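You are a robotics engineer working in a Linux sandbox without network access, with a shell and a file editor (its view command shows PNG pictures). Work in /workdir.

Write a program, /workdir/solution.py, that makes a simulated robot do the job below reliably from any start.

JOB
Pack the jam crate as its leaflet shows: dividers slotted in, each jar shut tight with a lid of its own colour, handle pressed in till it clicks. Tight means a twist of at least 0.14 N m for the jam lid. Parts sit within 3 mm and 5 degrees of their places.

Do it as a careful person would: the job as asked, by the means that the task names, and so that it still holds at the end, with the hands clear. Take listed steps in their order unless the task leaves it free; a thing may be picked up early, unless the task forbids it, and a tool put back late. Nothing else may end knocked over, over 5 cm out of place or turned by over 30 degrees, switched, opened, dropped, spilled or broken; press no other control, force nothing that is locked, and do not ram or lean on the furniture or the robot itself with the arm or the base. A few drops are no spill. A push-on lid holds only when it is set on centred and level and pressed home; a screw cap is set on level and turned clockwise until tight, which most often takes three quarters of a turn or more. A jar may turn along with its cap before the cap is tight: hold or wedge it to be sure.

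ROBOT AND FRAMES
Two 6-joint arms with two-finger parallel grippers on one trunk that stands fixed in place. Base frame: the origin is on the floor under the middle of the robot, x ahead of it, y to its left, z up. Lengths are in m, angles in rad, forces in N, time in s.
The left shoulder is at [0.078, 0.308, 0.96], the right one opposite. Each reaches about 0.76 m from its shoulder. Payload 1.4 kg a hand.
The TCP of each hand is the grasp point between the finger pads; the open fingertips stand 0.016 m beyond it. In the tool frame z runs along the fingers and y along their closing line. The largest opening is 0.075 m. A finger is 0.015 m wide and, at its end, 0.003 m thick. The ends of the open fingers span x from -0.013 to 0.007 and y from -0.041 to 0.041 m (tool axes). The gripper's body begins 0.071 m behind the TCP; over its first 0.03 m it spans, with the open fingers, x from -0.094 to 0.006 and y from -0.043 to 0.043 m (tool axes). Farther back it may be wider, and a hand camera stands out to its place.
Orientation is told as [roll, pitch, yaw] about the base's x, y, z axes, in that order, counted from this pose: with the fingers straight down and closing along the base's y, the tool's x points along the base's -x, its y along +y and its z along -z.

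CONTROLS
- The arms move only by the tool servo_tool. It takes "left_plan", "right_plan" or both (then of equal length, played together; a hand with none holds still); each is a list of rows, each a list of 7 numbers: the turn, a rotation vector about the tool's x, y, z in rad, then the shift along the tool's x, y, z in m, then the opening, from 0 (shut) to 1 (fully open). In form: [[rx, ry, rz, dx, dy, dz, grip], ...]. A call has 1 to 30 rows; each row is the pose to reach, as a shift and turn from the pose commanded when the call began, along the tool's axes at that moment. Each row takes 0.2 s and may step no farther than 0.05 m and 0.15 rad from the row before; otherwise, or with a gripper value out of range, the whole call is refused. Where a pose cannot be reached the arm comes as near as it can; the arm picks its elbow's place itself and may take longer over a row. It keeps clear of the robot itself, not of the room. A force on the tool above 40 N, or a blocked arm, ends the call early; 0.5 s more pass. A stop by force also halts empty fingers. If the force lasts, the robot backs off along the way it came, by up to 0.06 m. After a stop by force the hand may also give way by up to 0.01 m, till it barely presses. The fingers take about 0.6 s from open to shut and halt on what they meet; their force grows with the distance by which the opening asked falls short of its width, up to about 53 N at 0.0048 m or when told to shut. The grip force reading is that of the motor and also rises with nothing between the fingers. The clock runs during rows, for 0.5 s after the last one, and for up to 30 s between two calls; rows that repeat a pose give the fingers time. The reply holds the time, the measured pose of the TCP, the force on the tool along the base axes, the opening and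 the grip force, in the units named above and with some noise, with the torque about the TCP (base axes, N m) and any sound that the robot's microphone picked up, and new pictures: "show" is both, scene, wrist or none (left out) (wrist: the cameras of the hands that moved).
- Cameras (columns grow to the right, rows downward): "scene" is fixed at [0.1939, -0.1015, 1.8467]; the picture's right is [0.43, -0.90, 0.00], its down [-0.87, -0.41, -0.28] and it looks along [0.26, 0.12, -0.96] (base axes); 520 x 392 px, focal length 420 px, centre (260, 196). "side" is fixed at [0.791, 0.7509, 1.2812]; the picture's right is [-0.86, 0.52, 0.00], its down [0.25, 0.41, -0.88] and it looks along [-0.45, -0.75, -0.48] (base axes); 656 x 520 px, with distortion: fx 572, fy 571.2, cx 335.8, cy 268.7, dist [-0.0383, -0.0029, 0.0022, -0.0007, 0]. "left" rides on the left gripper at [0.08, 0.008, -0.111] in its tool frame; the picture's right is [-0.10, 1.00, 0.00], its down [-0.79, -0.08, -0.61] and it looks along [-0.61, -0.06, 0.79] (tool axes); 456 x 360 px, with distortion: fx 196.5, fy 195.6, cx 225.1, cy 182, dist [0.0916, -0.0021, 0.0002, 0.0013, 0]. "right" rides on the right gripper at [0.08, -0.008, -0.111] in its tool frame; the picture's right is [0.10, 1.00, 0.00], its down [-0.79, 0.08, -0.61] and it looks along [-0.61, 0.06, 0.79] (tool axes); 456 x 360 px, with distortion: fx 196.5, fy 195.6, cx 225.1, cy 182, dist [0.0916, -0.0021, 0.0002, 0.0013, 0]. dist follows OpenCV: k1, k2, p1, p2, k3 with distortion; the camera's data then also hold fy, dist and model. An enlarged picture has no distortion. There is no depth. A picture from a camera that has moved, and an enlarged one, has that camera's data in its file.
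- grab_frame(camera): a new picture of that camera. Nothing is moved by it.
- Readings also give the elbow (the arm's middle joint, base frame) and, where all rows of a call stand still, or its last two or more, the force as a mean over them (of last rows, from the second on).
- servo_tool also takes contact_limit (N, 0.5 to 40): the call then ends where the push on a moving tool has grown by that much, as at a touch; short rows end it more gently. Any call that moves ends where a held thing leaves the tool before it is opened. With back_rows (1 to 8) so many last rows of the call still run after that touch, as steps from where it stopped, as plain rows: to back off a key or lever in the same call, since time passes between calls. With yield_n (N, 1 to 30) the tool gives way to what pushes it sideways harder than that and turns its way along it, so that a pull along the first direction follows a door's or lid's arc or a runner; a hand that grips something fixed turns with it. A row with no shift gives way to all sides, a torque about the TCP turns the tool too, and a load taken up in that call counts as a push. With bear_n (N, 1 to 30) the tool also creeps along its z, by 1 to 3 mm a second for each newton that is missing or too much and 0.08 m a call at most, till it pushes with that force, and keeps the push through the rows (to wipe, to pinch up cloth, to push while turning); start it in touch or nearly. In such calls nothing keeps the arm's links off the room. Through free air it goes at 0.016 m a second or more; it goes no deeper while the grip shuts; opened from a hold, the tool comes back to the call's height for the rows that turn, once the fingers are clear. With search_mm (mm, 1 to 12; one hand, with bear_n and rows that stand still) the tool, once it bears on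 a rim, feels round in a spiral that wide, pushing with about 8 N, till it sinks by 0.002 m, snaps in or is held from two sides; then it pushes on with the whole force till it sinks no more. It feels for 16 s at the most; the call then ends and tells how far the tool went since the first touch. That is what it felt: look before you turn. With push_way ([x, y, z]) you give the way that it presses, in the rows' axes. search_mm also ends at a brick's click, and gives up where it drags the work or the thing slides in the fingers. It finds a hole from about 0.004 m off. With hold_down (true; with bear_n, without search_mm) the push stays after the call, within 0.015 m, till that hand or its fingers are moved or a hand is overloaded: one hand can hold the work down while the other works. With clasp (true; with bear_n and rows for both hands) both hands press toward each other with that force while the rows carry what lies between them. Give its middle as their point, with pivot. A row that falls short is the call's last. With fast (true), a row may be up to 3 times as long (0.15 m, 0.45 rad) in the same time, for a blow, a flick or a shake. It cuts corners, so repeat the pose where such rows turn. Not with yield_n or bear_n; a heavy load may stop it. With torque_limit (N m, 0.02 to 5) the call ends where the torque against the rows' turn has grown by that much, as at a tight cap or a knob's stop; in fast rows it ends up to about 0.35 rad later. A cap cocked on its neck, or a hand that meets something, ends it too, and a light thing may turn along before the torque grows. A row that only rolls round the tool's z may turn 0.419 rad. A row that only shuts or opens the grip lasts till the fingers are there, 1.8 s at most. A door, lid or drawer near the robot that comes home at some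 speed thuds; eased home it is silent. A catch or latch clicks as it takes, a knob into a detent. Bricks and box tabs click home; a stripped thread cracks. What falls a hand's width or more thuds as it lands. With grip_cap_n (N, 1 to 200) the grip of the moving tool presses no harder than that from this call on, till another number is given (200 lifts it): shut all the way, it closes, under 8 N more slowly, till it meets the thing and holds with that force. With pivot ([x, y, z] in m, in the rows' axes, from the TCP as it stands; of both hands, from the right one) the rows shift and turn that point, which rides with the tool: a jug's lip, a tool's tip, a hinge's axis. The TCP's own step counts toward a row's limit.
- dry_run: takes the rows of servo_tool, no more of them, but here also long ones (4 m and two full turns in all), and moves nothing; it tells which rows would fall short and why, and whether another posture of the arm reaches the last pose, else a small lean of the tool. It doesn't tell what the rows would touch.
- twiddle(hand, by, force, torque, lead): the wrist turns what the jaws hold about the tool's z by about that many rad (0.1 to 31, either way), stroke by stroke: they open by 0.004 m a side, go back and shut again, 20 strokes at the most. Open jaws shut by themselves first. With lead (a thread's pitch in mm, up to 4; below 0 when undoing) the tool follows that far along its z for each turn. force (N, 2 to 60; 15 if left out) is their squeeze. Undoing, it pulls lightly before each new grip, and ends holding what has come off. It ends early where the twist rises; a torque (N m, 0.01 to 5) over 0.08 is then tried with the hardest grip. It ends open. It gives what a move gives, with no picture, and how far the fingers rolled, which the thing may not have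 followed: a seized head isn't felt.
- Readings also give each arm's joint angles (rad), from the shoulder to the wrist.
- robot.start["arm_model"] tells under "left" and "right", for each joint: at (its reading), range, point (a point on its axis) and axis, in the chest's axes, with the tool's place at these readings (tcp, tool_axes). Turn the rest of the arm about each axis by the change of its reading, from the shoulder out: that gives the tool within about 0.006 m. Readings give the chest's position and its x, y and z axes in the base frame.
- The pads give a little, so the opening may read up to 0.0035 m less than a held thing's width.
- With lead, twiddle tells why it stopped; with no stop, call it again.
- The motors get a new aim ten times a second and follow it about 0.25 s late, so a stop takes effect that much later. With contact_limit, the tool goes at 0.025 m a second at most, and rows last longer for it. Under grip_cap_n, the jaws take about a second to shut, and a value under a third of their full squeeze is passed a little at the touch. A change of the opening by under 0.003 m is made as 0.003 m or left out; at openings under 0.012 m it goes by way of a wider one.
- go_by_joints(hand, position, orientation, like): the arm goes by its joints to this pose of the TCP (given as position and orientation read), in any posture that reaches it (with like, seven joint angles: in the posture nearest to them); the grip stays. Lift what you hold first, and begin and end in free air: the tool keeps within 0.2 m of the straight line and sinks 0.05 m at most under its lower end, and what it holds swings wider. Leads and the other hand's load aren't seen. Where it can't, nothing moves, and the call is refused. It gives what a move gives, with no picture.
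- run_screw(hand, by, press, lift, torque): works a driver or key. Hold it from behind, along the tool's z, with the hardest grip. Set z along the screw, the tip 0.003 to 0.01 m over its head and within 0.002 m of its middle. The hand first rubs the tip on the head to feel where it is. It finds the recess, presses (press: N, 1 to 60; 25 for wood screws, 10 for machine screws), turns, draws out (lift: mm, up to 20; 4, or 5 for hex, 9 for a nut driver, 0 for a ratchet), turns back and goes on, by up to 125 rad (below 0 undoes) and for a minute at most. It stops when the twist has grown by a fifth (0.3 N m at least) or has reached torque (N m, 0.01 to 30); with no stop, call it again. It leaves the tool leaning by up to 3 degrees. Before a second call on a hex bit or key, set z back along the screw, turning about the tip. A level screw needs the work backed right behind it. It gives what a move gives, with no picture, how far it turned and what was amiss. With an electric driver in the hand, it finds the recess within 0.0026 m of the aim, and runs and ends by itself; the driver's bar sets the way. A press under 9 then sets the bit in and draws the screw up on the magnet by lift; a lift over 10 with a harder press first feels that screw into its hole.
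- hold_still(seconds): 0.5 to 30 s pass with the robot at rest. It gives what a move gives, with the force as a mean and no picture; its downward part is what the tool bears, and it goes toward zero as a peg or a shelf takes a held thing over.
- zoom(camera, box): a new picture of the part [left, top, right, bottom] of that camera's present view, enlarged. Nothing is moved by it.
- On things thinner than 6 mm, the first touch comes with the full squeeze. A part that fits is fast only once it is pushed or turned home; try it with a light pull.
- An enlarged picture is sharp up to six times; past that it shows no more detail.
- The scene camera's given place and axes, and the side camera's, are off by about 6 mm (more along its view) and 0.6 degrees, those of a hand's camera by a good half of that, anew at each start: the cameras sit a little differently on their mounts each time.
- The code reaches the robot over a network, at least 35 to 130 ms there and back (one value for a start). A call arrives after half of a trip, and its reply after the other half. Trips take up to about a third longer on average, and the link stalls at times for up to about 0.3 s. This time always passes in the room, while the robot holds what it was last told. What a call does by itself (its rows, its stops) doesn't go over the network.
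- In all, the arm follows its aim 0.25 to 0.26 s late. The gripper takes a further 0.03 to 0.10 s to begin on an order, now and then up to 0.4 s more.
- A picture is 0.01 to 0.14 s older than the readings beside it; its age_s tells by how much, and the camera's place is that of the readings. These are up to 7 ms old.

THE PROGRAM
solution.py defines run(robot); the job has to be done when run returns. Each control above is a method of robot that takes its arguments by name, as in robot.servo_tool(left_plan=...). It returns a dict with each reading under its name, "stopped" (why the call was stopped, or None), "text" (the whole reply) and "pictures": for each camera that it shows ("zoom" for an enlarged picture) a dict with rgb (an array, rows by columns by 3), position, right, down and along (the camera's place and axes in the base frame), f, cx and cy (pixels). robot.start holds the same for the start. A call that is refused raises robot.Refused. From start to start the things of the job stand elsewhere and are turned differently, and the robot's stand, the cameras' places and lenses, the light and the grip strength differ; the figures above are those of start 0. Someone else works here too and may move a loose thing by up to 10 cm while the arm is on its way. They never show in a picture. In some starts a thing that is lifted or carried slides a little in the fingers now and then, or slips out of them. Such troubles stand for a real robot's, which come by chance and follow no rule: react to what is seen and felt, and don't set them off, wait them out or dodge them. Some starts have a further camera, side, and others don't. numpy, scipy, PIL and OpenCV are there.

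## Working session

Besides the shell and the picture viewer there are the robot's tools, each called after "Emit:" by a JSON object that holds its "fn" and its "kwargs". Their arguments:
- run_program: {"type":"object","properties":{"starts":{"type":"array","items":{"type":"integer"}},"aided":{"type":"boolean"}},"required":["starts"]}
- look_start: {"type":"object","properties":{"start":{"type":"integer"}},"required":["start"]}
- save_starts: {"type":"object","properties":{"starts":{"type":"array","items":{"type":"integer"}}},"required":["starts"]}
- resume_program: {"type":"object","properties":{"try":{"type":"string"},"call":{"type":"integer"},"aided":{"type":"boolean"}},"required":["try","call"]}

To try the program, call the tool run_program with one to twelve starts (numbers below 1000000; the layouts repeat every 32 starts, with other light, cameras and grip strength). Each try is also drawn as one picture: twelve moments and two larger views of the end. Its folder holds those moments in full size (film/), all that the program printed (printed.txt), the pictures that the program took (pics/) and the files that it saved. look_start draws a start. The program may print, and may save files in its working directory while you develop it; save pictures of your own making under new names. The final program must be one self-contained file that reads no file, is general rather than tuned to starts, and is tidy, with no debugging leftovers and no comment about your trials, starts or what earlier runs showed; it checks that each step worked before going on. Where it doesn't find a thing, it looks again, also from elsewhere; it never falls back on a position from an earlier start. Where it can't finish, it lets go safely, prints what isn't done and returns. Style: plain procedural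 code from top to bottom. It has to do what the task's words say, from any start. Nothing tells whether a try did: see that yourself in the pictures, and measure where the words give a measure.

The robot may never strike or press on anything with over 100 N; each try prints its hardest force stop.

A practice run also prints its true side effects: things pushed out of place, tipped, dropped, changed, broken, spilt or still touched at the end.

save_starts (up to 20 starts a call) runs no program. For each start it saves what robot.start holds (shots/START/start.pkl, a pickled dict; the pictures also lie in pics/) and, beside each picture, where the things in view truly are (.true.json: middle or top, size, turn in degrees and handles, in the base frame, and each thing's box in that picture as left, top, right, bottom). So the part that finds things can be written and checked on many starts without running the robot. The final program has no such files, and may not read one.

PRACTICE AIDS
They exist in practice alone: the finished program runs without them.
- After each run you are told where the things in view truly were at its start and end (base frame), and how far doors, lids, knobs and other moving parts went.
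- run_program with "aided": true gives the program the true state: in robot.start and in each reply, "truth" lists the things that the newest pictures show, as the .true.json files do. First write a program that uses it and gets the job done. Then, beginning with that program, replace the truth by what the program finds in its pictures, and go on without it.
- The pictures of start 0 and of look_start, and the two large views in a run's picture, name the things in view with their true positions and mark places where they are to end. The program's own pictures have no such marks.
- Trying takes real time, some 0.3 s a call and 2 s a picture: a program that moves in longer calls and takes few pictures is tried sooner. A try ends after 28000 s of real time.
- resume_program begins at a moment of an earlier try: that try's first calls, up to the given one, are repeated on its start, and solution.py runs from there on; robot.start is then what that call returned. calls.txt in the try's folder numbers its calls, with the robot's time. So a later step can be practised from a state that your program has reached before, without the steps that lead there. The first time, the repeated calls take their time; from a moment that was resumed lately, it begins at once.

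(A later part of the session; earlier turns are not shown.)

```bash
cd /workdir; cat src/a_base.py src/b_solids.py src/c_parts.py
```

```text
"""Packs the jam crate: dividers, jars, lids and handle, in the order of the leaflet.

Every part is found by fitting the edges of its model to camera pictures. The fits feed one
Kalman filter that holds the poses of the parts, the cameras and the hands' true poses.
For each part a hand and a grasp are chosen; the part is taken, lined up by sight, seated and
looked at again. After a setback the hands are emptied and the table is looked over anew.

A pose is a 4 x 4 matrix; a twist is a rotation vector followed by a shift.
Lengths are in m and angles in rad, unless a name or comment says mm.
"""
import functools
import itertools

import cv2
import numpy as np
from scipy.ndimage import median_filter
from scipy.optimize import linear_sum_assignment
from scipy.spatial.transform import Rotation

MM = 0.001
DEG = np.pi / 180
TABLE_Z = 0.74
HANDS = ("left", "right")
UP = np.array([0.0, 0.0, 1.0])
FINGERS_DOWN = np.diag([-1.0, 1.0, -1.0])


# ---------------------------------------------------------------- poses

def unit(v):
    return v / np.maximum(np.linalg.norm(v, axis=-1, keepdims=True), 1e-12)


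def wrap(angle, period=2 * np.pi):
    return (angle + period / 2) % period - period / 2


def turn(vector):
    return Rotation.from_rotvec(vector).as_matrix()


def pose(rotation=np.eye(3), position=(0, 0, 0)):
    """One pose, or a stack of them."""
    matrix = np.zeros(np.broadcast_shapes(rotation.shape[:-2], np.shape(position)[:-1]) + (4, 4))
    matrix[..., :3, :3], matrix[..., :3, 3], matrix[..., 3, 3] = rotation, position, 1
    return matrix


def shift(x=0.0, y=0.0, z=0.0):
    return pose(position=(x, y, z))


def upright(position, yaw=0.0):
    return pose(turn(yaw * UP), position)


def inverse(matrix):
    return pose(matrix[:3, :3].T, -matrix[:3, :3].T @ matrix[:3, 3])


def carry(matrix, points):
    """Points moved by a pose, or by each of many poses."""
    offset = matrix[:3, 3] if matrix.ndim == 2 else matrix[:, None, :3, 3]
    return points @ np.swapaxes(matrix[..., :3, :3], -1, -2) + offset


def from_twist(twist):
    return pose(turn(twist[..., :3]), twist[..., 3:])


def to_twist(matrix):
    return np.concatenate([Rotation.from_matrix(matrix[..., :3, :3]).as_rotvec(), matrix[..., :3, 3]], -1)


def adjoint(matrix):
    """Carries a small twist (turn, shift) from the frame of matrix into its parent frame."""
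    rotation = matrix[:3, :3]
    return np.block([[rotation, np.zeros((3, 3))], [np.cross(matrix[:3, 3], rotation.T).T, rotation]])


def yaw_of(matrix):
    return np.arctan2(matrix[1, 0], matrix[0, 0])


def tool_pose(position, yaw=0.0, pitch=0.0):
    """The fingers point down, leaning by pitch toward the heading yaw; the camera trails behind."""
    return pose(turn(yaw * UP) @ turn([0, -pitch, 0]) @ FINGERS_DOWN, position)


# ---------------------------------------------------------------- models made of convex solids

def solid(rings, colour, crease=0.5, weight=1.0, opaque=True, spacing=6 * MM):
    """A convex solid lofted through rings of corners (mm), with sample points on its edges.

    An edge counts with weight where it is an outline, and with crease where both its faces show.
    """
    rings = np.array(rings, float) * MM
    ahead = np.roll(rings, -1, 1)
    middle = rings.mean((0, 1))
    along = ahead - rings
    sides = unit(np.cross(along[:-1] + along[1:], rings[1:] - rings[:-1]))
    cap = unit(np.cross(rings[0] - rings[0].mean(0), along[0]).sum(0))
    faces = np.concatenate([np.broadcast_to(cap, rings[:1].shape), sides, np.broadcast_to(cap, rings[:1].shape)])
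    on_face = np.concatenate([rings[:1], rings[:-1], rings[-1:]])
    faces = faces * np.sign(((on_face - middle) * faces).sum(-1, keepdims=True))
    groups = [(rings, ahead, faces[:-1], faces[1:]), (rings[:-1], rings[1:], faces[1:-1], np.roll(faces[1:-1], 1, 1))]
    start, end, first, second = (np.concatenate([g[k].reshape(-1, 3) for g in groups]) for k in range(4))
    counts = np.maximum(1, np.linalg.norm(end - start, axis=1) / spacing + 0.37).astype(int)
    edge = np.repeat(np.arange(len(counts)), counts)
    share = np.concatenate([(np.arange(n) + 0.5) / n for n in counts])[:, None]
    planes = np.c_[faces.reshape(-1, 3), (faces * on_face).sum(-1).ravel()]
    sharp = (first * second).sum(1)[edge] < 0.8
    return {"point": start[edge] + share * (end - start)[edge], "tangent": unit(end - start)[edge],
            "first": first[edge], "second": second[edge], "crease": crease * sharp,
            "weight": np.full(len(edge), weight), "colour": np.tile(np.log(np.add(colour, 15.0)), (len(edge), 1)),
            "planes": np.unique(planes.round(7), axis=0), "corners": rings.reshape(-1, 3), "opaque": opaque}


def moved(solids, matrix):
    """Copies of solids at another pose."""
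    copies = []
    for part in solids:
        copy = dict(part, point=carry(matrix, part["point"]), corners=carry(matrix, part["corners"]))
        copy.update({key: part[key] @ matrix[:3, :3].T for key in ("tangent", "first", "second")})
        normals = part["planes"][:, :3] @ matrix[:3, :3].T
        copies.append(dict(copy, planes=np.c_[normals, part["planes"][:, 3] + normals @ matrix[:3, 3]]))
    return copies


def depth_outside(part, points):
    """How far points lie outside a solid (below zero inside it)."""
    return (part["planes"][:, :3] @ points.T - part["planes"][:, 3:]).max(0)


def assemble(solids):
    """Joins solids to a model, leaving out the edges that are buried or lie in flush joints."""
    keys = ("point", "tangent", "first", "second", "crease", "weight", "colour")
    model = {key: np.concatenate([part[key] for part in solids]) for key in keys}
    first, second = model["first"], model["second"]
    owner = np.repeat(np.arange(len(solids)), [len(part["point"]) for part in solids])

    def filled(offset):
        probe = model["point"] + 0.1 * MM * offset
        return np.any([(depth_outside(part, probe) < 0) & (owner != k) & part["opaque"]
                       for k, part in enumerate(solids)], axis=0)

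    past_first, past_second = (filled(unit(a - b * (a * b).sum(1, keepdims=True)) - 0.3 * b)
                               for a, b in ((second, first), (first, second)))
    beyond = filled(first + second)
    keep = (past_first == beyond) & ~past_second | (past_second == beyond) & ~past_first
    model["hollow"] = beyond
    model = {key: value[keep] for key, value in model.items()}
    model["solids"] = solids
    model["corners"] = np.concatenate([part["corners"] for part in solids])
    return model


def slab(outline, axis, low, high, colour, **look):
    """A flat outline drawn out along an axis from low to high."""
    return solid([np.insert(np.array(outline, float), axis, level, axis=1) for level in (low, high)], colour, **look)


def block(xs, ys, zs, colour, **look):
    return slab([(xs[0], ys[0]), (xs[1], ys[0]), (xs[1], ys[1]), (xs[0], ys[1])], 2, *zs, colour, **look)


def circle(radius, count=40):
    angles = np.arange(count) * 2 * np.pi / count
    return radius * np.c_[np.cos(angles), np.sin(angles)]


def rounded_square(half, radius):
    angles = (np.arange(4)[:, None] + np.linspace(0, 1, 4)).ravel() * np.pi / 2
    centres = np.repeat([(1, 1), (-1, 1), (-1, -1), (1, -1)], 4, axis=0) * (half - radius)
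    return centres + radius * np.c_[np.cos(angles), np.sin(angles)]


def stack(levels, colour, **look):
    """A solid through (outline, height) levels."""
    return solid([np.insert(outline, 2, height, axis=1) for outline, height in levels], colour, **look)


def patch(outline, height, colour, **look):
    """A level patch of colour: so thin and so undercut that its whole border is an outline."""
    return stack([(outline * 0.01, height - 0.02), (outline, height)], colour, **look)


def ray_span(part, origins, directions):
    """Where rays enter and leave a solid; they miss it where the first exceeds the second."""
    normals, offsets = part["planes"][:, :3], part["planes"][:, 3]
    rate = directions @ normals.T
    reach = (offsets - origins @ normals.T) / np.where(np.abs(rate) < 1e-12, 1e-12, rate)
    return np.where(rate < 0, reach, -np.inf).max(-1), np.where(rate >= 0, reach, np.inf).min(-1)


# ---------------------------------------------------------------- the parts (models in mm, origin under the middle)

MAT, PINE, BIRCH, WALNUT = (85, 105, 145), (205, 160, 100), (215, 190, 130), (130, 80, 55)
GREY, STEEL, WHITE, BLACK = (125, 120, 100), (200, 200, 200), (240, 240, 240), (25, 25, 27)
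JAMS = {"red": (170, 45, 50), "orange": (215, 125, 50), "purple": (75, 55, 75)}
CLOTHS = {"red": (190, 70, 75), "orange": (220, 150, 70), "purple": (125, 85, 160)}
FLOOR_Z, WALL_Z, SOCKET_Z = 4.7 * MM, 40 * MM, 33.8 * MM  # heights in the crate
JAR_HEIGHT, LID_HEIGHT, BAR_Z = 66 * MM, 14 * MM, 108.2 * MM
RACK_PLACES = {"short divider 1": shift(0, 80 * MM, 6 * MM), "short divider 2": shift(0, 40 * MM, 6 * MM),
               "long divider": shift(0, 0, 6 * MM), "handle": shift(0, -46 * MM, 6 * MM)}

JARS, LIDS = ([f"{kind} {colour} {number}" for colour in JAMS for number in (1, 2)] for kind in ("jar", "lid"))
TIPPED = {name: name.replace("jar", "tipped") for name in JARS}


def kind_of(name):
    """Names start with the kind of part; those of jars and lids go on with their colour."""
    return name.split()[0]


def colour_of(name):
    return name.split()[1]


def crate_solids():
    solids = [block((-90.6, 90.6), (-62.5, 62.5), (0, 4), PINE)]
    steel = {"colour": STEEL, "crease": 0.3, "weight": 0.5}
    for s in (1, -1):
        solids += [block((-90.6, 90.6), (s * 57.4, s * 62.5), (4, 40), PINE),
                   block((s * 85.6, s * 90.6), (-57.4, 57.4), (4, 40), PINE),
                   block((s * 98.1, s * 100.6), (-13, 13), (12, 33.8), **steel)]
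        solids += [block(xs, (s * 55.4, s * 57.4), (4, 40), PINE)
                   for xs in ((-85.6, -30.85), (-26.15, 26.15), (30.85, 85.6))]
        for t in (1, -1):
            solids += [block((s * 83.6, s * 85.6), (t * 2.35, t * 55.4), (4, 40), PINE),
                       block((s * 90.6, s * 98.1), (t * 10.5, t * 13), (12, 33.8), **steel)]
    return solids


def short_divider_solids():
    wing = np.array([(2.45, 0), (53.95, 0), (56.7, 2.75), (56.7, 34), (3.95, 34), (2.45, 31)])
    return [slab(wing * (s, 1), 1, -2, 2, BIRCH) for s in (1, -1)] + [block((-2.45, 2.45), (-2, 2), (0, 16.5), BIRCH)]


def long_divider_solids():
    wing = np.array([(30.95, 0), (82.25, 0), (85, 2.75), (85, 34), (30.95, 34)])
    solids = [block((-26.05, 26.05), (-2, 2), (0, 34), BIRCH)]
    for s in (1, -1):
        solids += [slab(wing * (s, 1), 1, -2, 2, BIRCH), block((s * 26.05, s * 30.95), (-2, 2), (17.5, 34), BIRCH)]
    return solids


def handle_solids():
    legs = [block((s * 91.6, s * 97.1), (-9.8, 9.8), (0, 120), WALNUT) for s in (1, -1)]
    return legs + [slab(circle(6.9, 24) + (0, BAR_Z / MM), 0, -91.6, 91.6, WALNUT)]


def rack_solids():
    solids = [block((-49.8, 49.8), (-16, 96), (0, 6), GREY), block((-104, 104), (-61.6, -16), (0, 6), GREY)]
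    for s in (1, -1):
        solids += [block((-34.8, 34.8), (y + s * 2.3, y + s * 8.3), (6, 16), GREY) for y in (0, 40, 80)]
        solids += [block((x - 5.8, x + 5.8), (s * 10.3 - 46, s * 15.6 - 46), (6, 16.5), GREY) for x in (-94.35, 94.35)]
    return solids


def jar_solids(colour):
    """The jam's sides and surface, the glass as it shows and as an obstacle, the neck, its rim and its mouth."""
    jam, filling, glass = np.array(JAMS[colour]), rounded_square(22.85, 8.5), rounded_square(24.9, 8.9)
    behind_glass = 0.8 * jam + 0.1 * np.array(MAT)
    return [stack([(filling * 0.995, 5.8), (filling * 0.995, 45.9)], behind_glass, crease=0, weight=0.5),
            patch(filling, 46.2, 1.15 * jam + 15, spacing=3 * MM),
            stack([(glass, 2), (glass, 42)], MAT, crease=0, weight=0.3, opaque=False),
            stack([(glass, 0), (glass, 48), (0.75 * glass, 52)], MAT, crease=0, weight=0, opaque=False),
            stack([(circle(16.9), 52), (circle(16.9), 65.7)], (150, 150, 150), crease=0, weight=0),
            patch(circle(17), 66, WHITE), patch(circle(15.1), 66.2, 0.5 * jam + 40)]


def leaning(angle):
    """The pose of a jar that is tilted toward +x over the edge of its bottom."""
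    return pose(turn([0, angle, 0]), 24.9 * MM * np.sin(angle) * UP)


LYING = shift(x=-30 * MM) @ leaning(90 * DEG)


def tipped_solids(colour):
    """A jar that lies on its side with its mouth toward +x."""
    jam, _, glass, body = jar_solids(colour)[:4]
    neck = stack([(circle(16.9), 45), (circle(16.9), 66)], STEEL, crease=0, spacing=3 * MM)
    return moved([jam, glass, body, neck], LYING)


def lid_solids(colour):
    cloth = np.array(CLOTHS[colour])
    return [stack([(circle(19.85), 0.3), (circle(19.85), 13.2)], 0.7 * cloth ** 2 / cloth.max(), crease=0),
            patch(circle(19.35), 14, 0.7 * cloth + 70, weight=0.7)]


def finger_solids(opening):
    """Both fingers in the tool's frame, their pads that far (m) apart."""
    sections = ((16, 3.1, -7.3, 5.1, 0.45), (-12.1, 7.7, -26.1, 5.8, 0), (-32, 15.9, -44, 6, 0), (-55, 25.4, -94, 6, 0))
    rings = np.array([[(front, inner, z), (front, outer, z), (back, 3, z), (back, inner, z)]
                      for z, outer, back, front, inner in sections]) + (0, opening / MM / 2, 0)
    return [solid(rings[k:k + 2] * (1, s, 1), BLACK, crease=0, weight=weight, spacing=2 * MM)
            for s in (1, -1) for k, weight in enumerate((1, 1, 0))]


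def solids_of(name):
    kind = kind_of(name)
    if kind in ("jar", "tipped", "lid"):
        return {"jar": jar_solids, "tipped": tipped_solids, "lid": lid_solids}[kind](colour_of(name))
    return {"crate": crate_solids, "rack": rack_solids, "handle": handle_solids,
            "short": short_divider_solids, "long": long_divider_solids}[kind]()
```

```bash
cd /workdir; cat src/g_look.py
```

```text
# ---------------------------------------------------------------- looking

LEAST_FIT = {"crate": 0.42, "lid": 0.25, "tipped": 0.42}  # the share of a model's edges that must show
TINTS = {"red": (65, 0), "orange": (55, 42), "purple": (10, -15)}
JAR_SPIN = 12 * DEG
GRID = 3 * MM
SPOTS = np.array([[(x, y, TABLE_Z) for y in np.arange(-0.58, 0.44, GRID)] for x in np.arange(0.135, 0.76, GRID)])


def arm_balls(hand, camera):
    """Balls (x, y, z, radius) in a camera's frame that cover a hand's body and its forearm."""
    tool = place(hand, camera)
    elbow = carry(inverse(read_tool(readings, hand)), np.array(readings[hand + "_elbow"]))
    balls = np.r_[HAND_BALLS, np.insert(np.linspace(FOREARM_END, elbow, 10), 3, 45 * MM, axis=1)]
    return np.c_[carry(tool, balls[:, :3]), balls[:, 3]]


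def take_view(robot, camera, points=SPOTS[::20, ::20].reshape(-1, 3)):
    """An enlarged picture around points of the base frame, or None where they are out of sight."""
    frame = frames[camera + " camera"]
    lens = frame["lens"]
    size = np.array(lens["rgb"].shape[1::-1], float)
    seen = carry(inverse(place(camera + " camera")), points)
    flat = (seen[:, :2] / np.maximum(seen[:, 2:], 0.02)).clip(-2, 2)
    flat *= 1 + lens.get("dist", [0])[0] * (flat ** 2).sum(1, keepdims=True)
    pixels = (flat * lens["f"] + (lens["cx"], lens["cy"])).clip(0, size)
    if np.ptp(pixels, axis=0).min() < 1:
        return None
    half = size / 2 * np.clip(1.1 * (np.ptp(pixels, axis=0) / size).max(), 1 / 6, 1)
    middle = np.clip((pixels.min(0) + pixels.max(0)) / 2, half, size - half)
    box = np.r_[middle - half, middle + half].round()
    picture = robot.zoom(camera=camera, box=[int(side) for side in box])["pictures"]["zoom"]
    if camera in HANDS:
        note_tool(camera, camera_pose(picture) @ inverse(frame["mount"]))
        arms = np.zeros((0, 4))
    else:
        arms = np.concatenate([arm_balls(hand, camera + " camera") for hand in HANDS])
    image = cv2.GaussianBlur(np.asarray(picture["rgb"], np.float32), (0, 0), 0.7)
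    return {"camera": camera + " camera", "image": image, "arms": arms,
            "f": picture["f"], "centre": np.array([picture["cx"], picture["cy"]]) - 0.5}


def model_of(name):
    if name in HANDS:
        return assemble(finger_solids(readings[name + "_grip_width"]))
    return models[name]


def view_of(robot, camera, name, margin=4 * MM):
    """An enlarged picture of where a thing may be."""
    effect = relative(name, camera + " camera")[1]
    margin += 2.5 * np.sqrt(np.diag(effect @ covariance @ effect.T)[3:].max())
    points = carry(place(name), model_of(name)["point"])
    return take_view(robot, camera, np.concatenate([points + margin * way for way in np.r_[np.eye(3), -np.eye(3)]]))


def fit_view(view, name, least):
    """Fits a thing to a picture and, from the quality least on, takes the fit in. Returns its quality."""
    model = model_of(name)
    middle, size = model["point"].mean(0), model["point"].std(0).max() * 1.5
    for last in (False, True):
        placed, effect = relative(name, view["camera"])
        sight = middle - inverse(placed)[:3, 3]
        blur = max(0.15 * MM, 0.5 * np.linalg.norm(sight) / view["f"])
        bias = np.diag(np.repeat([blur / size, blur], 3) ** 2)
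        bias[3:, 3:] += np.outer(sight, sight) * (0.7 * blur / size) ** 2
        bias = adjoint(shift(*middle)) @ bias @ adjoint(shift(*middle)).T
        prior = 2 * effect @ covariance @ effect.T + 4 * bias
        others = [(model_of(other), place(other, view["camera"])) for other in [*models, *HANDS] if other != name]
        twist, information, quality = fit_model(view, model, placed, prior, others)
        if quality < least:
            return quality
        final = last or np.linalg.norm(twist[3:]) + size * np.linalg.norm(twist[:3]) < 4 * MM
        damping = np.linalg.inv(np.eye(6) + information @ bias)
        correct(effect, damping @ information, damping @ (information + np.linalg.inv(prior)) @ twist, final)
        if final:
            return quality


def recognise(view, name, slip=None):
    """Whether a picture shows a thing where it should be or, if that fits clearly better, moved by about slip."""
    if view is None:
        return False
    least = LEAST_FIT.get(kind_of(name), 0.33)
    if slip is not None:
        held = frames[name]["parent"] in HANDS
        gain = 0.18 if held and kind_of(name) in ("short", "long") else 0.08  # a held divider shows only its edge
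        better = max(least if held and name in JARS else least + 0.1, fit_view(view, name, np.inf) + gain)
        before = covariance.copy()
        loosen(name, slip)
        covariance[frames[name]["slot"], frames[name]["slot"]][2, 2] += JAR_SPIN ** 2 * (name in JARS)
        if fit_view(view, name, better) >= better:
            say("SLIPPED", name)  #DEV
            return True
        covariance[:] = before
    return fit_view(view, name, least) >= least


def measure(robot, camera, name, slip=None):
    """Looks at a thing. Returns whether it is there."""
    return recognise(view_of(robot, camera, name, 4 * MM if slip is None else 8 * MM), name, slip)


def colours_at(view, points):
    """The picture's colours at rows of points of the base frame; grey where they are out of the picture."""
    places = project(view, carry(inverse(place(view["camera"])), points))
    shown = ((places > 0) & (places < view["image"].shape[1::-1])).all(-1, keepdims=True)
    return np.where(shown, sample(view["image"], places), 128.0)


def ring_colours(view, where, radii, heights):
    """The picture's colours along level rings (mm) round the axis of a pose."""
    rings = [np.insert(circle(radius), 2, height, axis=1) for radius in radii for height in heights]
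    return colours_at(view, carry(where, np.array(rings) * MM))


def tint_seen(view, where, kind):
    """Red less green and green less blue of a lid or a jar's jam, by its most vivid places: glare pales the rest."""
    colours = ring_colours(view, where, range(4, 17, 3), (2, 8, 14) if kind == "lid" else (30, 44, 58))
    vivid = np.ptp(colours, axis=2)
    return -np.diff(np.median(colours[vivid >= np.percentile(vivid, 70)], axis=0))


def tint_error(tint, name):
    return ((tint - TINTS[colour_of(name)]) ** 2).sum()


def sort_by_colour(names):
    """Shares out the names of like things on the table anew, so that their tints suit them best as a whole."""
    errors = [[tint_error(notes["tints"][old], new) - (old == new) for new in names] for old in names]
    renamed = {names[old]: names[new] for old, new in zip(*linear_sum_assignment(errors))}
    for table in (frames, notes["tints"], notes["labels"]):
        table.update({new: table[old] for old, new in renamed.items() if old in table})


def is_checked(view, where):
    """Whether the checked pattern of a lid's top shows at this pose."""
    logs = np.log(ring_colours(view, where, (6, 8, 10), [LID_HEIGHT / MM]) + 15)
    pattern = np.median(np.abs(np.roll(logs, 3, 1) - 2 * logs + np.roll(logs, -3, 1)).max(2))
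    say("pattern %.2f" % pattern)  #DEV
    return pattern > 0.12


def read_labels(view, name):
    """Tells a jar's labelled sides by their print and turns its frame's y toward them. Returns whether it had to."""
    across, high = np.meshgrid(np.arange(-17, 18), np.arange(15, 35))
    face = np.stack([across, np.full(across.shape, -25), high], -1) * MM
    for quarter in range(4):
        side = place(name) @ upright((0, 0, 0), quarter * np.pi / 2)
        facing = -unit(carry(inverse(side), place(view["camera"])[:3, 3]) - face.mean((0, 1)))[1]
        green = np.log(colours_at(view, carry(side, face))[..., 1] + 15)
        detail = np.abs(green[:, 6:] - 2 * green[:, 3:-3] + green[:, :-6]).mean()
        printed, in_sight = np.clip((detail - 0.085) / 0.03, -1, 1), np.clip((facing - 0.03) / 0.07, 0, 1)
        notes["labels"][name] += (-1) ** quarter * printed * in_sight
    say("labels", name, "%.2f" % notes["labels"][name])  #DEV
    if notes["labels"][name] >= 0:
        return False
    quarter_turn, slot = upright((0, 0, 0), np.pi / 2), frames[name]["slot"]
    notes["labels"][name] *= -1
    frames[name]["pose"] = frames[name]["pose"] @ quarter_turn
    covariance[slot] = adjoint(quarter_turn).T @ covariance[slot]
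    covariance[:, slot] = covariance[:, slot] @ adjoint(quarter_turn)
    return True


# ---------------------------------------------------------------- maps of the table, and finding things on it

def table_colours(view):
    """The logarithms of the colours at the spots of the table's grid, without their cast: the bluest part is mat."""
    colours = colours_at(view, SPOTS) + 5
    blueness = colours[..., 2] / colours[..., 0]
    mat = np.median(colours[blueness >= 0.88 * np.percentile(blueness, 93)], axis=0)
    return np.log(cv2.blur(colours_at(dict(view, image=(view["image"] + 5) * MAT / mat), SPOTS), (2, 2)))


def mat_map(view):
    """For each spot of the table's grid, how much it looks like bare mat (0 to 1)."""
    logs = table_colours(view) - np.log(MAT)
    blueness = logs[..., 1:] - logs[..., :1]
    return (1.8 + (blueness / (0.055, 0.14)).min(-1)).clip(0, 1).astype(np.float32)


def find_mat(view):
    """The mat's lowest and highest x and y."""
    pieces, stats = cv2.connectedComponentsWithStats((mat_map(view) > 0.7).astype(np.uint8))[1:3]
    mat = pieces == 1 + stats[1:, cv2.CC_STAT_AREA].argmax()
    rows, columns = (np.flatnonzero(mat.sum(axis) > least)[[0, -1]] for axis, least in ((1, 60), (0, 12)))
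    return SPOTS[rows, columns, :2]


def on_mat(points, margin):
    low, high = notes["mat"]
    return ((points[..., :2] > low + margin) & (points[..., :2] < high - margin)).all(-1)


def bare_map(view):
    """Like mat_map; off the mat, a spot is bare where it looks like the rest of its row."""
    logs = table_colours(view)
    tint = logs - 0.8 * logs.mean(-1, keepdims=True)
    plain = (1.5 - np.linalg.norm(tint - median_filter(tint, (1, 61, 1)), axis=2) / 0.08).clip(0, 1)
    return np.maximum(mat_map(view), plain * ~on_mat(SPOTS, 8 * MM)).astype(np.float32)


def silhouette(solids, where, eye):
    """The spots of the table's grid that solids hide from an eye."""
    mask = np.zeros(SPOTS.shape[:2], np.uint8)
    for part in solids:
        rays = carry(where, part["corners"]) - eye
        cells = (eye + rays * (TABLE_Z - eye[2]) / np.minimum(rays[:, 2:], -0.01) - SPOTS[0, 0])[:, 1::-1] / GRID
        cv2.fillConvexPoly(mask, cv2.convexHull((8 * cells).round().astype(np.int32)), 1, shift=3)
    return mask


def disc(cells):
    return cv2.getStructuringElement(cv2.MORPH_ELLIPSE, (2 * cells + 1, 2 * cells + 1))


def distance_to(mask):
    return GRID * cv2.distanceTransform((mask == 0).astype(np.uint8), cv2.DIST_L2, 5).clip(0, 1000)


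def map_value(grid, points):
    """What a map of the table holds under points of the base frame."""
    cells = ((points[..., :2] - SPOTS[0, 0, :2]) / GRID).round().astype(int).clip(0, np.array(grid.shape) - 1)
    return grid[cells[..., 0], cells[..., 1]]


def map_strangers(view):
    """Notes where the mat lies, and how far each spot is from anything on it that is not a known part."""
    notes["mat"], eye = find_mat(view), place(view["camera"])[:3, 3]
    known = np.zeros(SPOTS.shape[:2], np.uint8)
    for name in models:
        known |= silhouette(models[name]["solids"], place(name), eye)
    strange = (mat_map(view) < 0.15) & on_mat(SPOTS, 12 * MM) & (distance_to(known) > 12 * MM)
    notes["room"] = distance_to(cv2.morphologyEx(strange.astype(np.uint8), cv2.MORPH_OPEN, np.ones((2, 2))))


def undisturbed(robot):
    """Whether no bare mat shows where a thing should stand."""
    bare, eye = mat_map(take_view(robot, "scene")) > 0.8, place("scene camera")[:3, 3]
    covered = [silhouette(models[name]["solids"], place(name), eye) for name in on_table()]
    cores = [cv2.erode(mask, np.ones((5, 5))) > 0 for mask in covered]
    say("bare", {n: round(float(bare[c].mean()), 2) for n, c in zip(on_table(), cores) if bare[c].mean() > 0.03})  #DEV
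    return all(bare[core].sum() <= 0.2 * core.sum() for core in cores)


def search(view, solids, rests):
    """Poses on the table, best first, at which the solids' outline matches what covers the table."""
    bare, eye = bare_map(view), place(view["camera"])[:3, 3]
    middle = np.array(bare.shape) // 2
    centre = SPOTS[tuple(middle)]
    scores = np.zeros((len(rests), *bare.shape), np.float32)
    for rows, columns in itertools.product(*(np.array_split(np.arange(n), 1 + n // 70) for n in bare.shape)):
        tile = np.ix_(rows, columns)
        for score, rest in zip(scores, rests):
            inside = silhouette(solids, shift(*centre) @ rest, eye + centre - SPOTS[tile].mean((0, 1)))
            border = cv2.dilate(inside, disc(4)) - cv2.dilate(inside, disc(1))
            left, top, width, height = cv2.boundingRect(np.r_[np.argwhere(border), [middle]][:, ::-1].astype(np.int32))
            kernel = border / max(1, border.sum()) - inside / max(1, inside.sum())
            kernel, anchor = kernel[top:top + height, left:left + width], (int(middle[1] - left), int(middle[0] - top))
            score[tile] = cv2.filter2D(bare, -1, kernel, anchor=anchor, borderType=cv2.BORDER_CONSTANT)[tile]
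    best = scores.max(0) * on_mat(SPOTS, -25 * MM)
    peaks = np.argwhere((best == cv2.dilate(best, np.ones((13, 13)))) & (best > 0.3))
    return [shift(*SPOTS[row, column]) @ rests[scores[:, row, column].argmax()]
            for row, column in sorted(peaks, key=lambda peak: -best[tuple(peak)])]


def build_model(name):
    """The rack's model includes the parts that still stand in it, the crate's the dividers that are home."""
    inside = {"rack": {part: RACK_PLACES[part] for part in notes["racked"]}, "crate": notes["slotted"]}.get(name, {})
    pieces = [piece for part, where in inside.items() for piece in moved(solids_of(part), where)]
    return assemble(solids_of(name) + pieces)


def rests_of(kind):
    """The poses in which a kind of part is looked for."""
    yaws = {"crate": range(0, 180, 5), "rack": range(-40, 41, 5), "jar": range(0, 90, 15),
            "tipped": range(0, 360, 15), "lid": [0]}[kind]
    return [upright((0, 0, 0), yaw * DEG) for yaw in yaws]


def occupied(point):
    """Whether a point of the table lies under a thing that is known."""
    return any(depth_outside(part, carry(inverse(place(name)), point[None] + 3 * MM * UP))[0] < 5 * MM
               for name in on_table() for part in models[name]["solids"])


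def suppose(view, name, where):
    """Enters a thing at a rough pose on the table. Returns how well the view agrees."""
    models[name] = build_model(name)
    set_frame(name, view["camera"], inverse(place(view["camera"])) @ where, np.zeros(6))
    lay_down(name, None, where, spread(0.1, {"jar": 15, "tipped": 12, "lid": 0}.get(kind_of(name), 4), 5, 0.1))
    return fit_view(view, name, np.inf)


def identify(robot, camera, where, names):
    """Takes a close look at a likely pose, and enters the one of these like things that it shows."""
    kind = kind_of(names[0])
    corners = carry(where, build_model(names[0])["corners"])
    view = take_view(robot, camera, np.r_[corners + 10 * MM, corners - 10 * MM])
    if view is None or kind == "lid" and not is_checked(view, where):
        return
    name, reversed_pose = names[0], where @ upright((0, 0, 0), np.pi)
    if kind in ("jar", "lid"):
        tint = tint_seen(view, where, kind)
        name = min(names, key=lambda name: tint_error(tint, name))
        notes["tints"][name] = tint
        say("tint", name, tint)  #DEV
    if kind == "crate" and where[:3, 0] @ notes["purple_end"] < 0:
        where = reversed_pose
    if kind == "tipped" and suppose(view, name, reversed_pose) > suppose(view, name, where):
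        where = reversed_pose
    suppose(view, name, where)
    if len(visible_edges(view, models[name], place(name, view["camera"]), [])[0]) < 50 or not recognise(view, name):
        del models[name]
    elif kind == "jar":
        notes["labels"][name] = 0.0
        read_labels(view, name)


def missing():
    """The things to search for; a jar that was known and is gone may have tipped over."""
    names = [name for name in ("crate", "rack", *JARS, *LIDS)
             if name not in models and name not in notes["done"] and TIPPED.get(name) not in models]
    return names + [TIPPED[name] for name in names if name in notes["labels"]]


def find_in_view(robot, view):
    """Looks over as much of the table as a view shows for the things that are missing."""
    camera = kind_of(view["camera"])
    for kind in ("crate", "rack", "jar", "lid", "tipped"):
        wanted = [name for name in missing() if kind_of(name) == kind]
        if not wanted:
            continue
        solids, tries = build_model(wanted[0])["solids"], len(wanted) + 12
        for part in riding_on(wanted[0]):
            solids += moved(models[part]["solids"], frames[part]["pose"])
        before = place(view["camera"])
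        for where in search(view, solids, rests_of(kind)):
            where[:2, 3] = carry(place(view["camera"]) @ inverse(before), where[:3, 3])[:2]
            if wanted and tries and not occupied(where[:3, 3]):
                identify(robot, camera, where, wanted)
                wanted, tries = [name for name in wanted if name not in models], tries - 1
        standing = [name for name in on_table() if kind_of(name) == kind]
        if kind in ("jar", "lid") and standing:
            sort_by_colour(standing)
```

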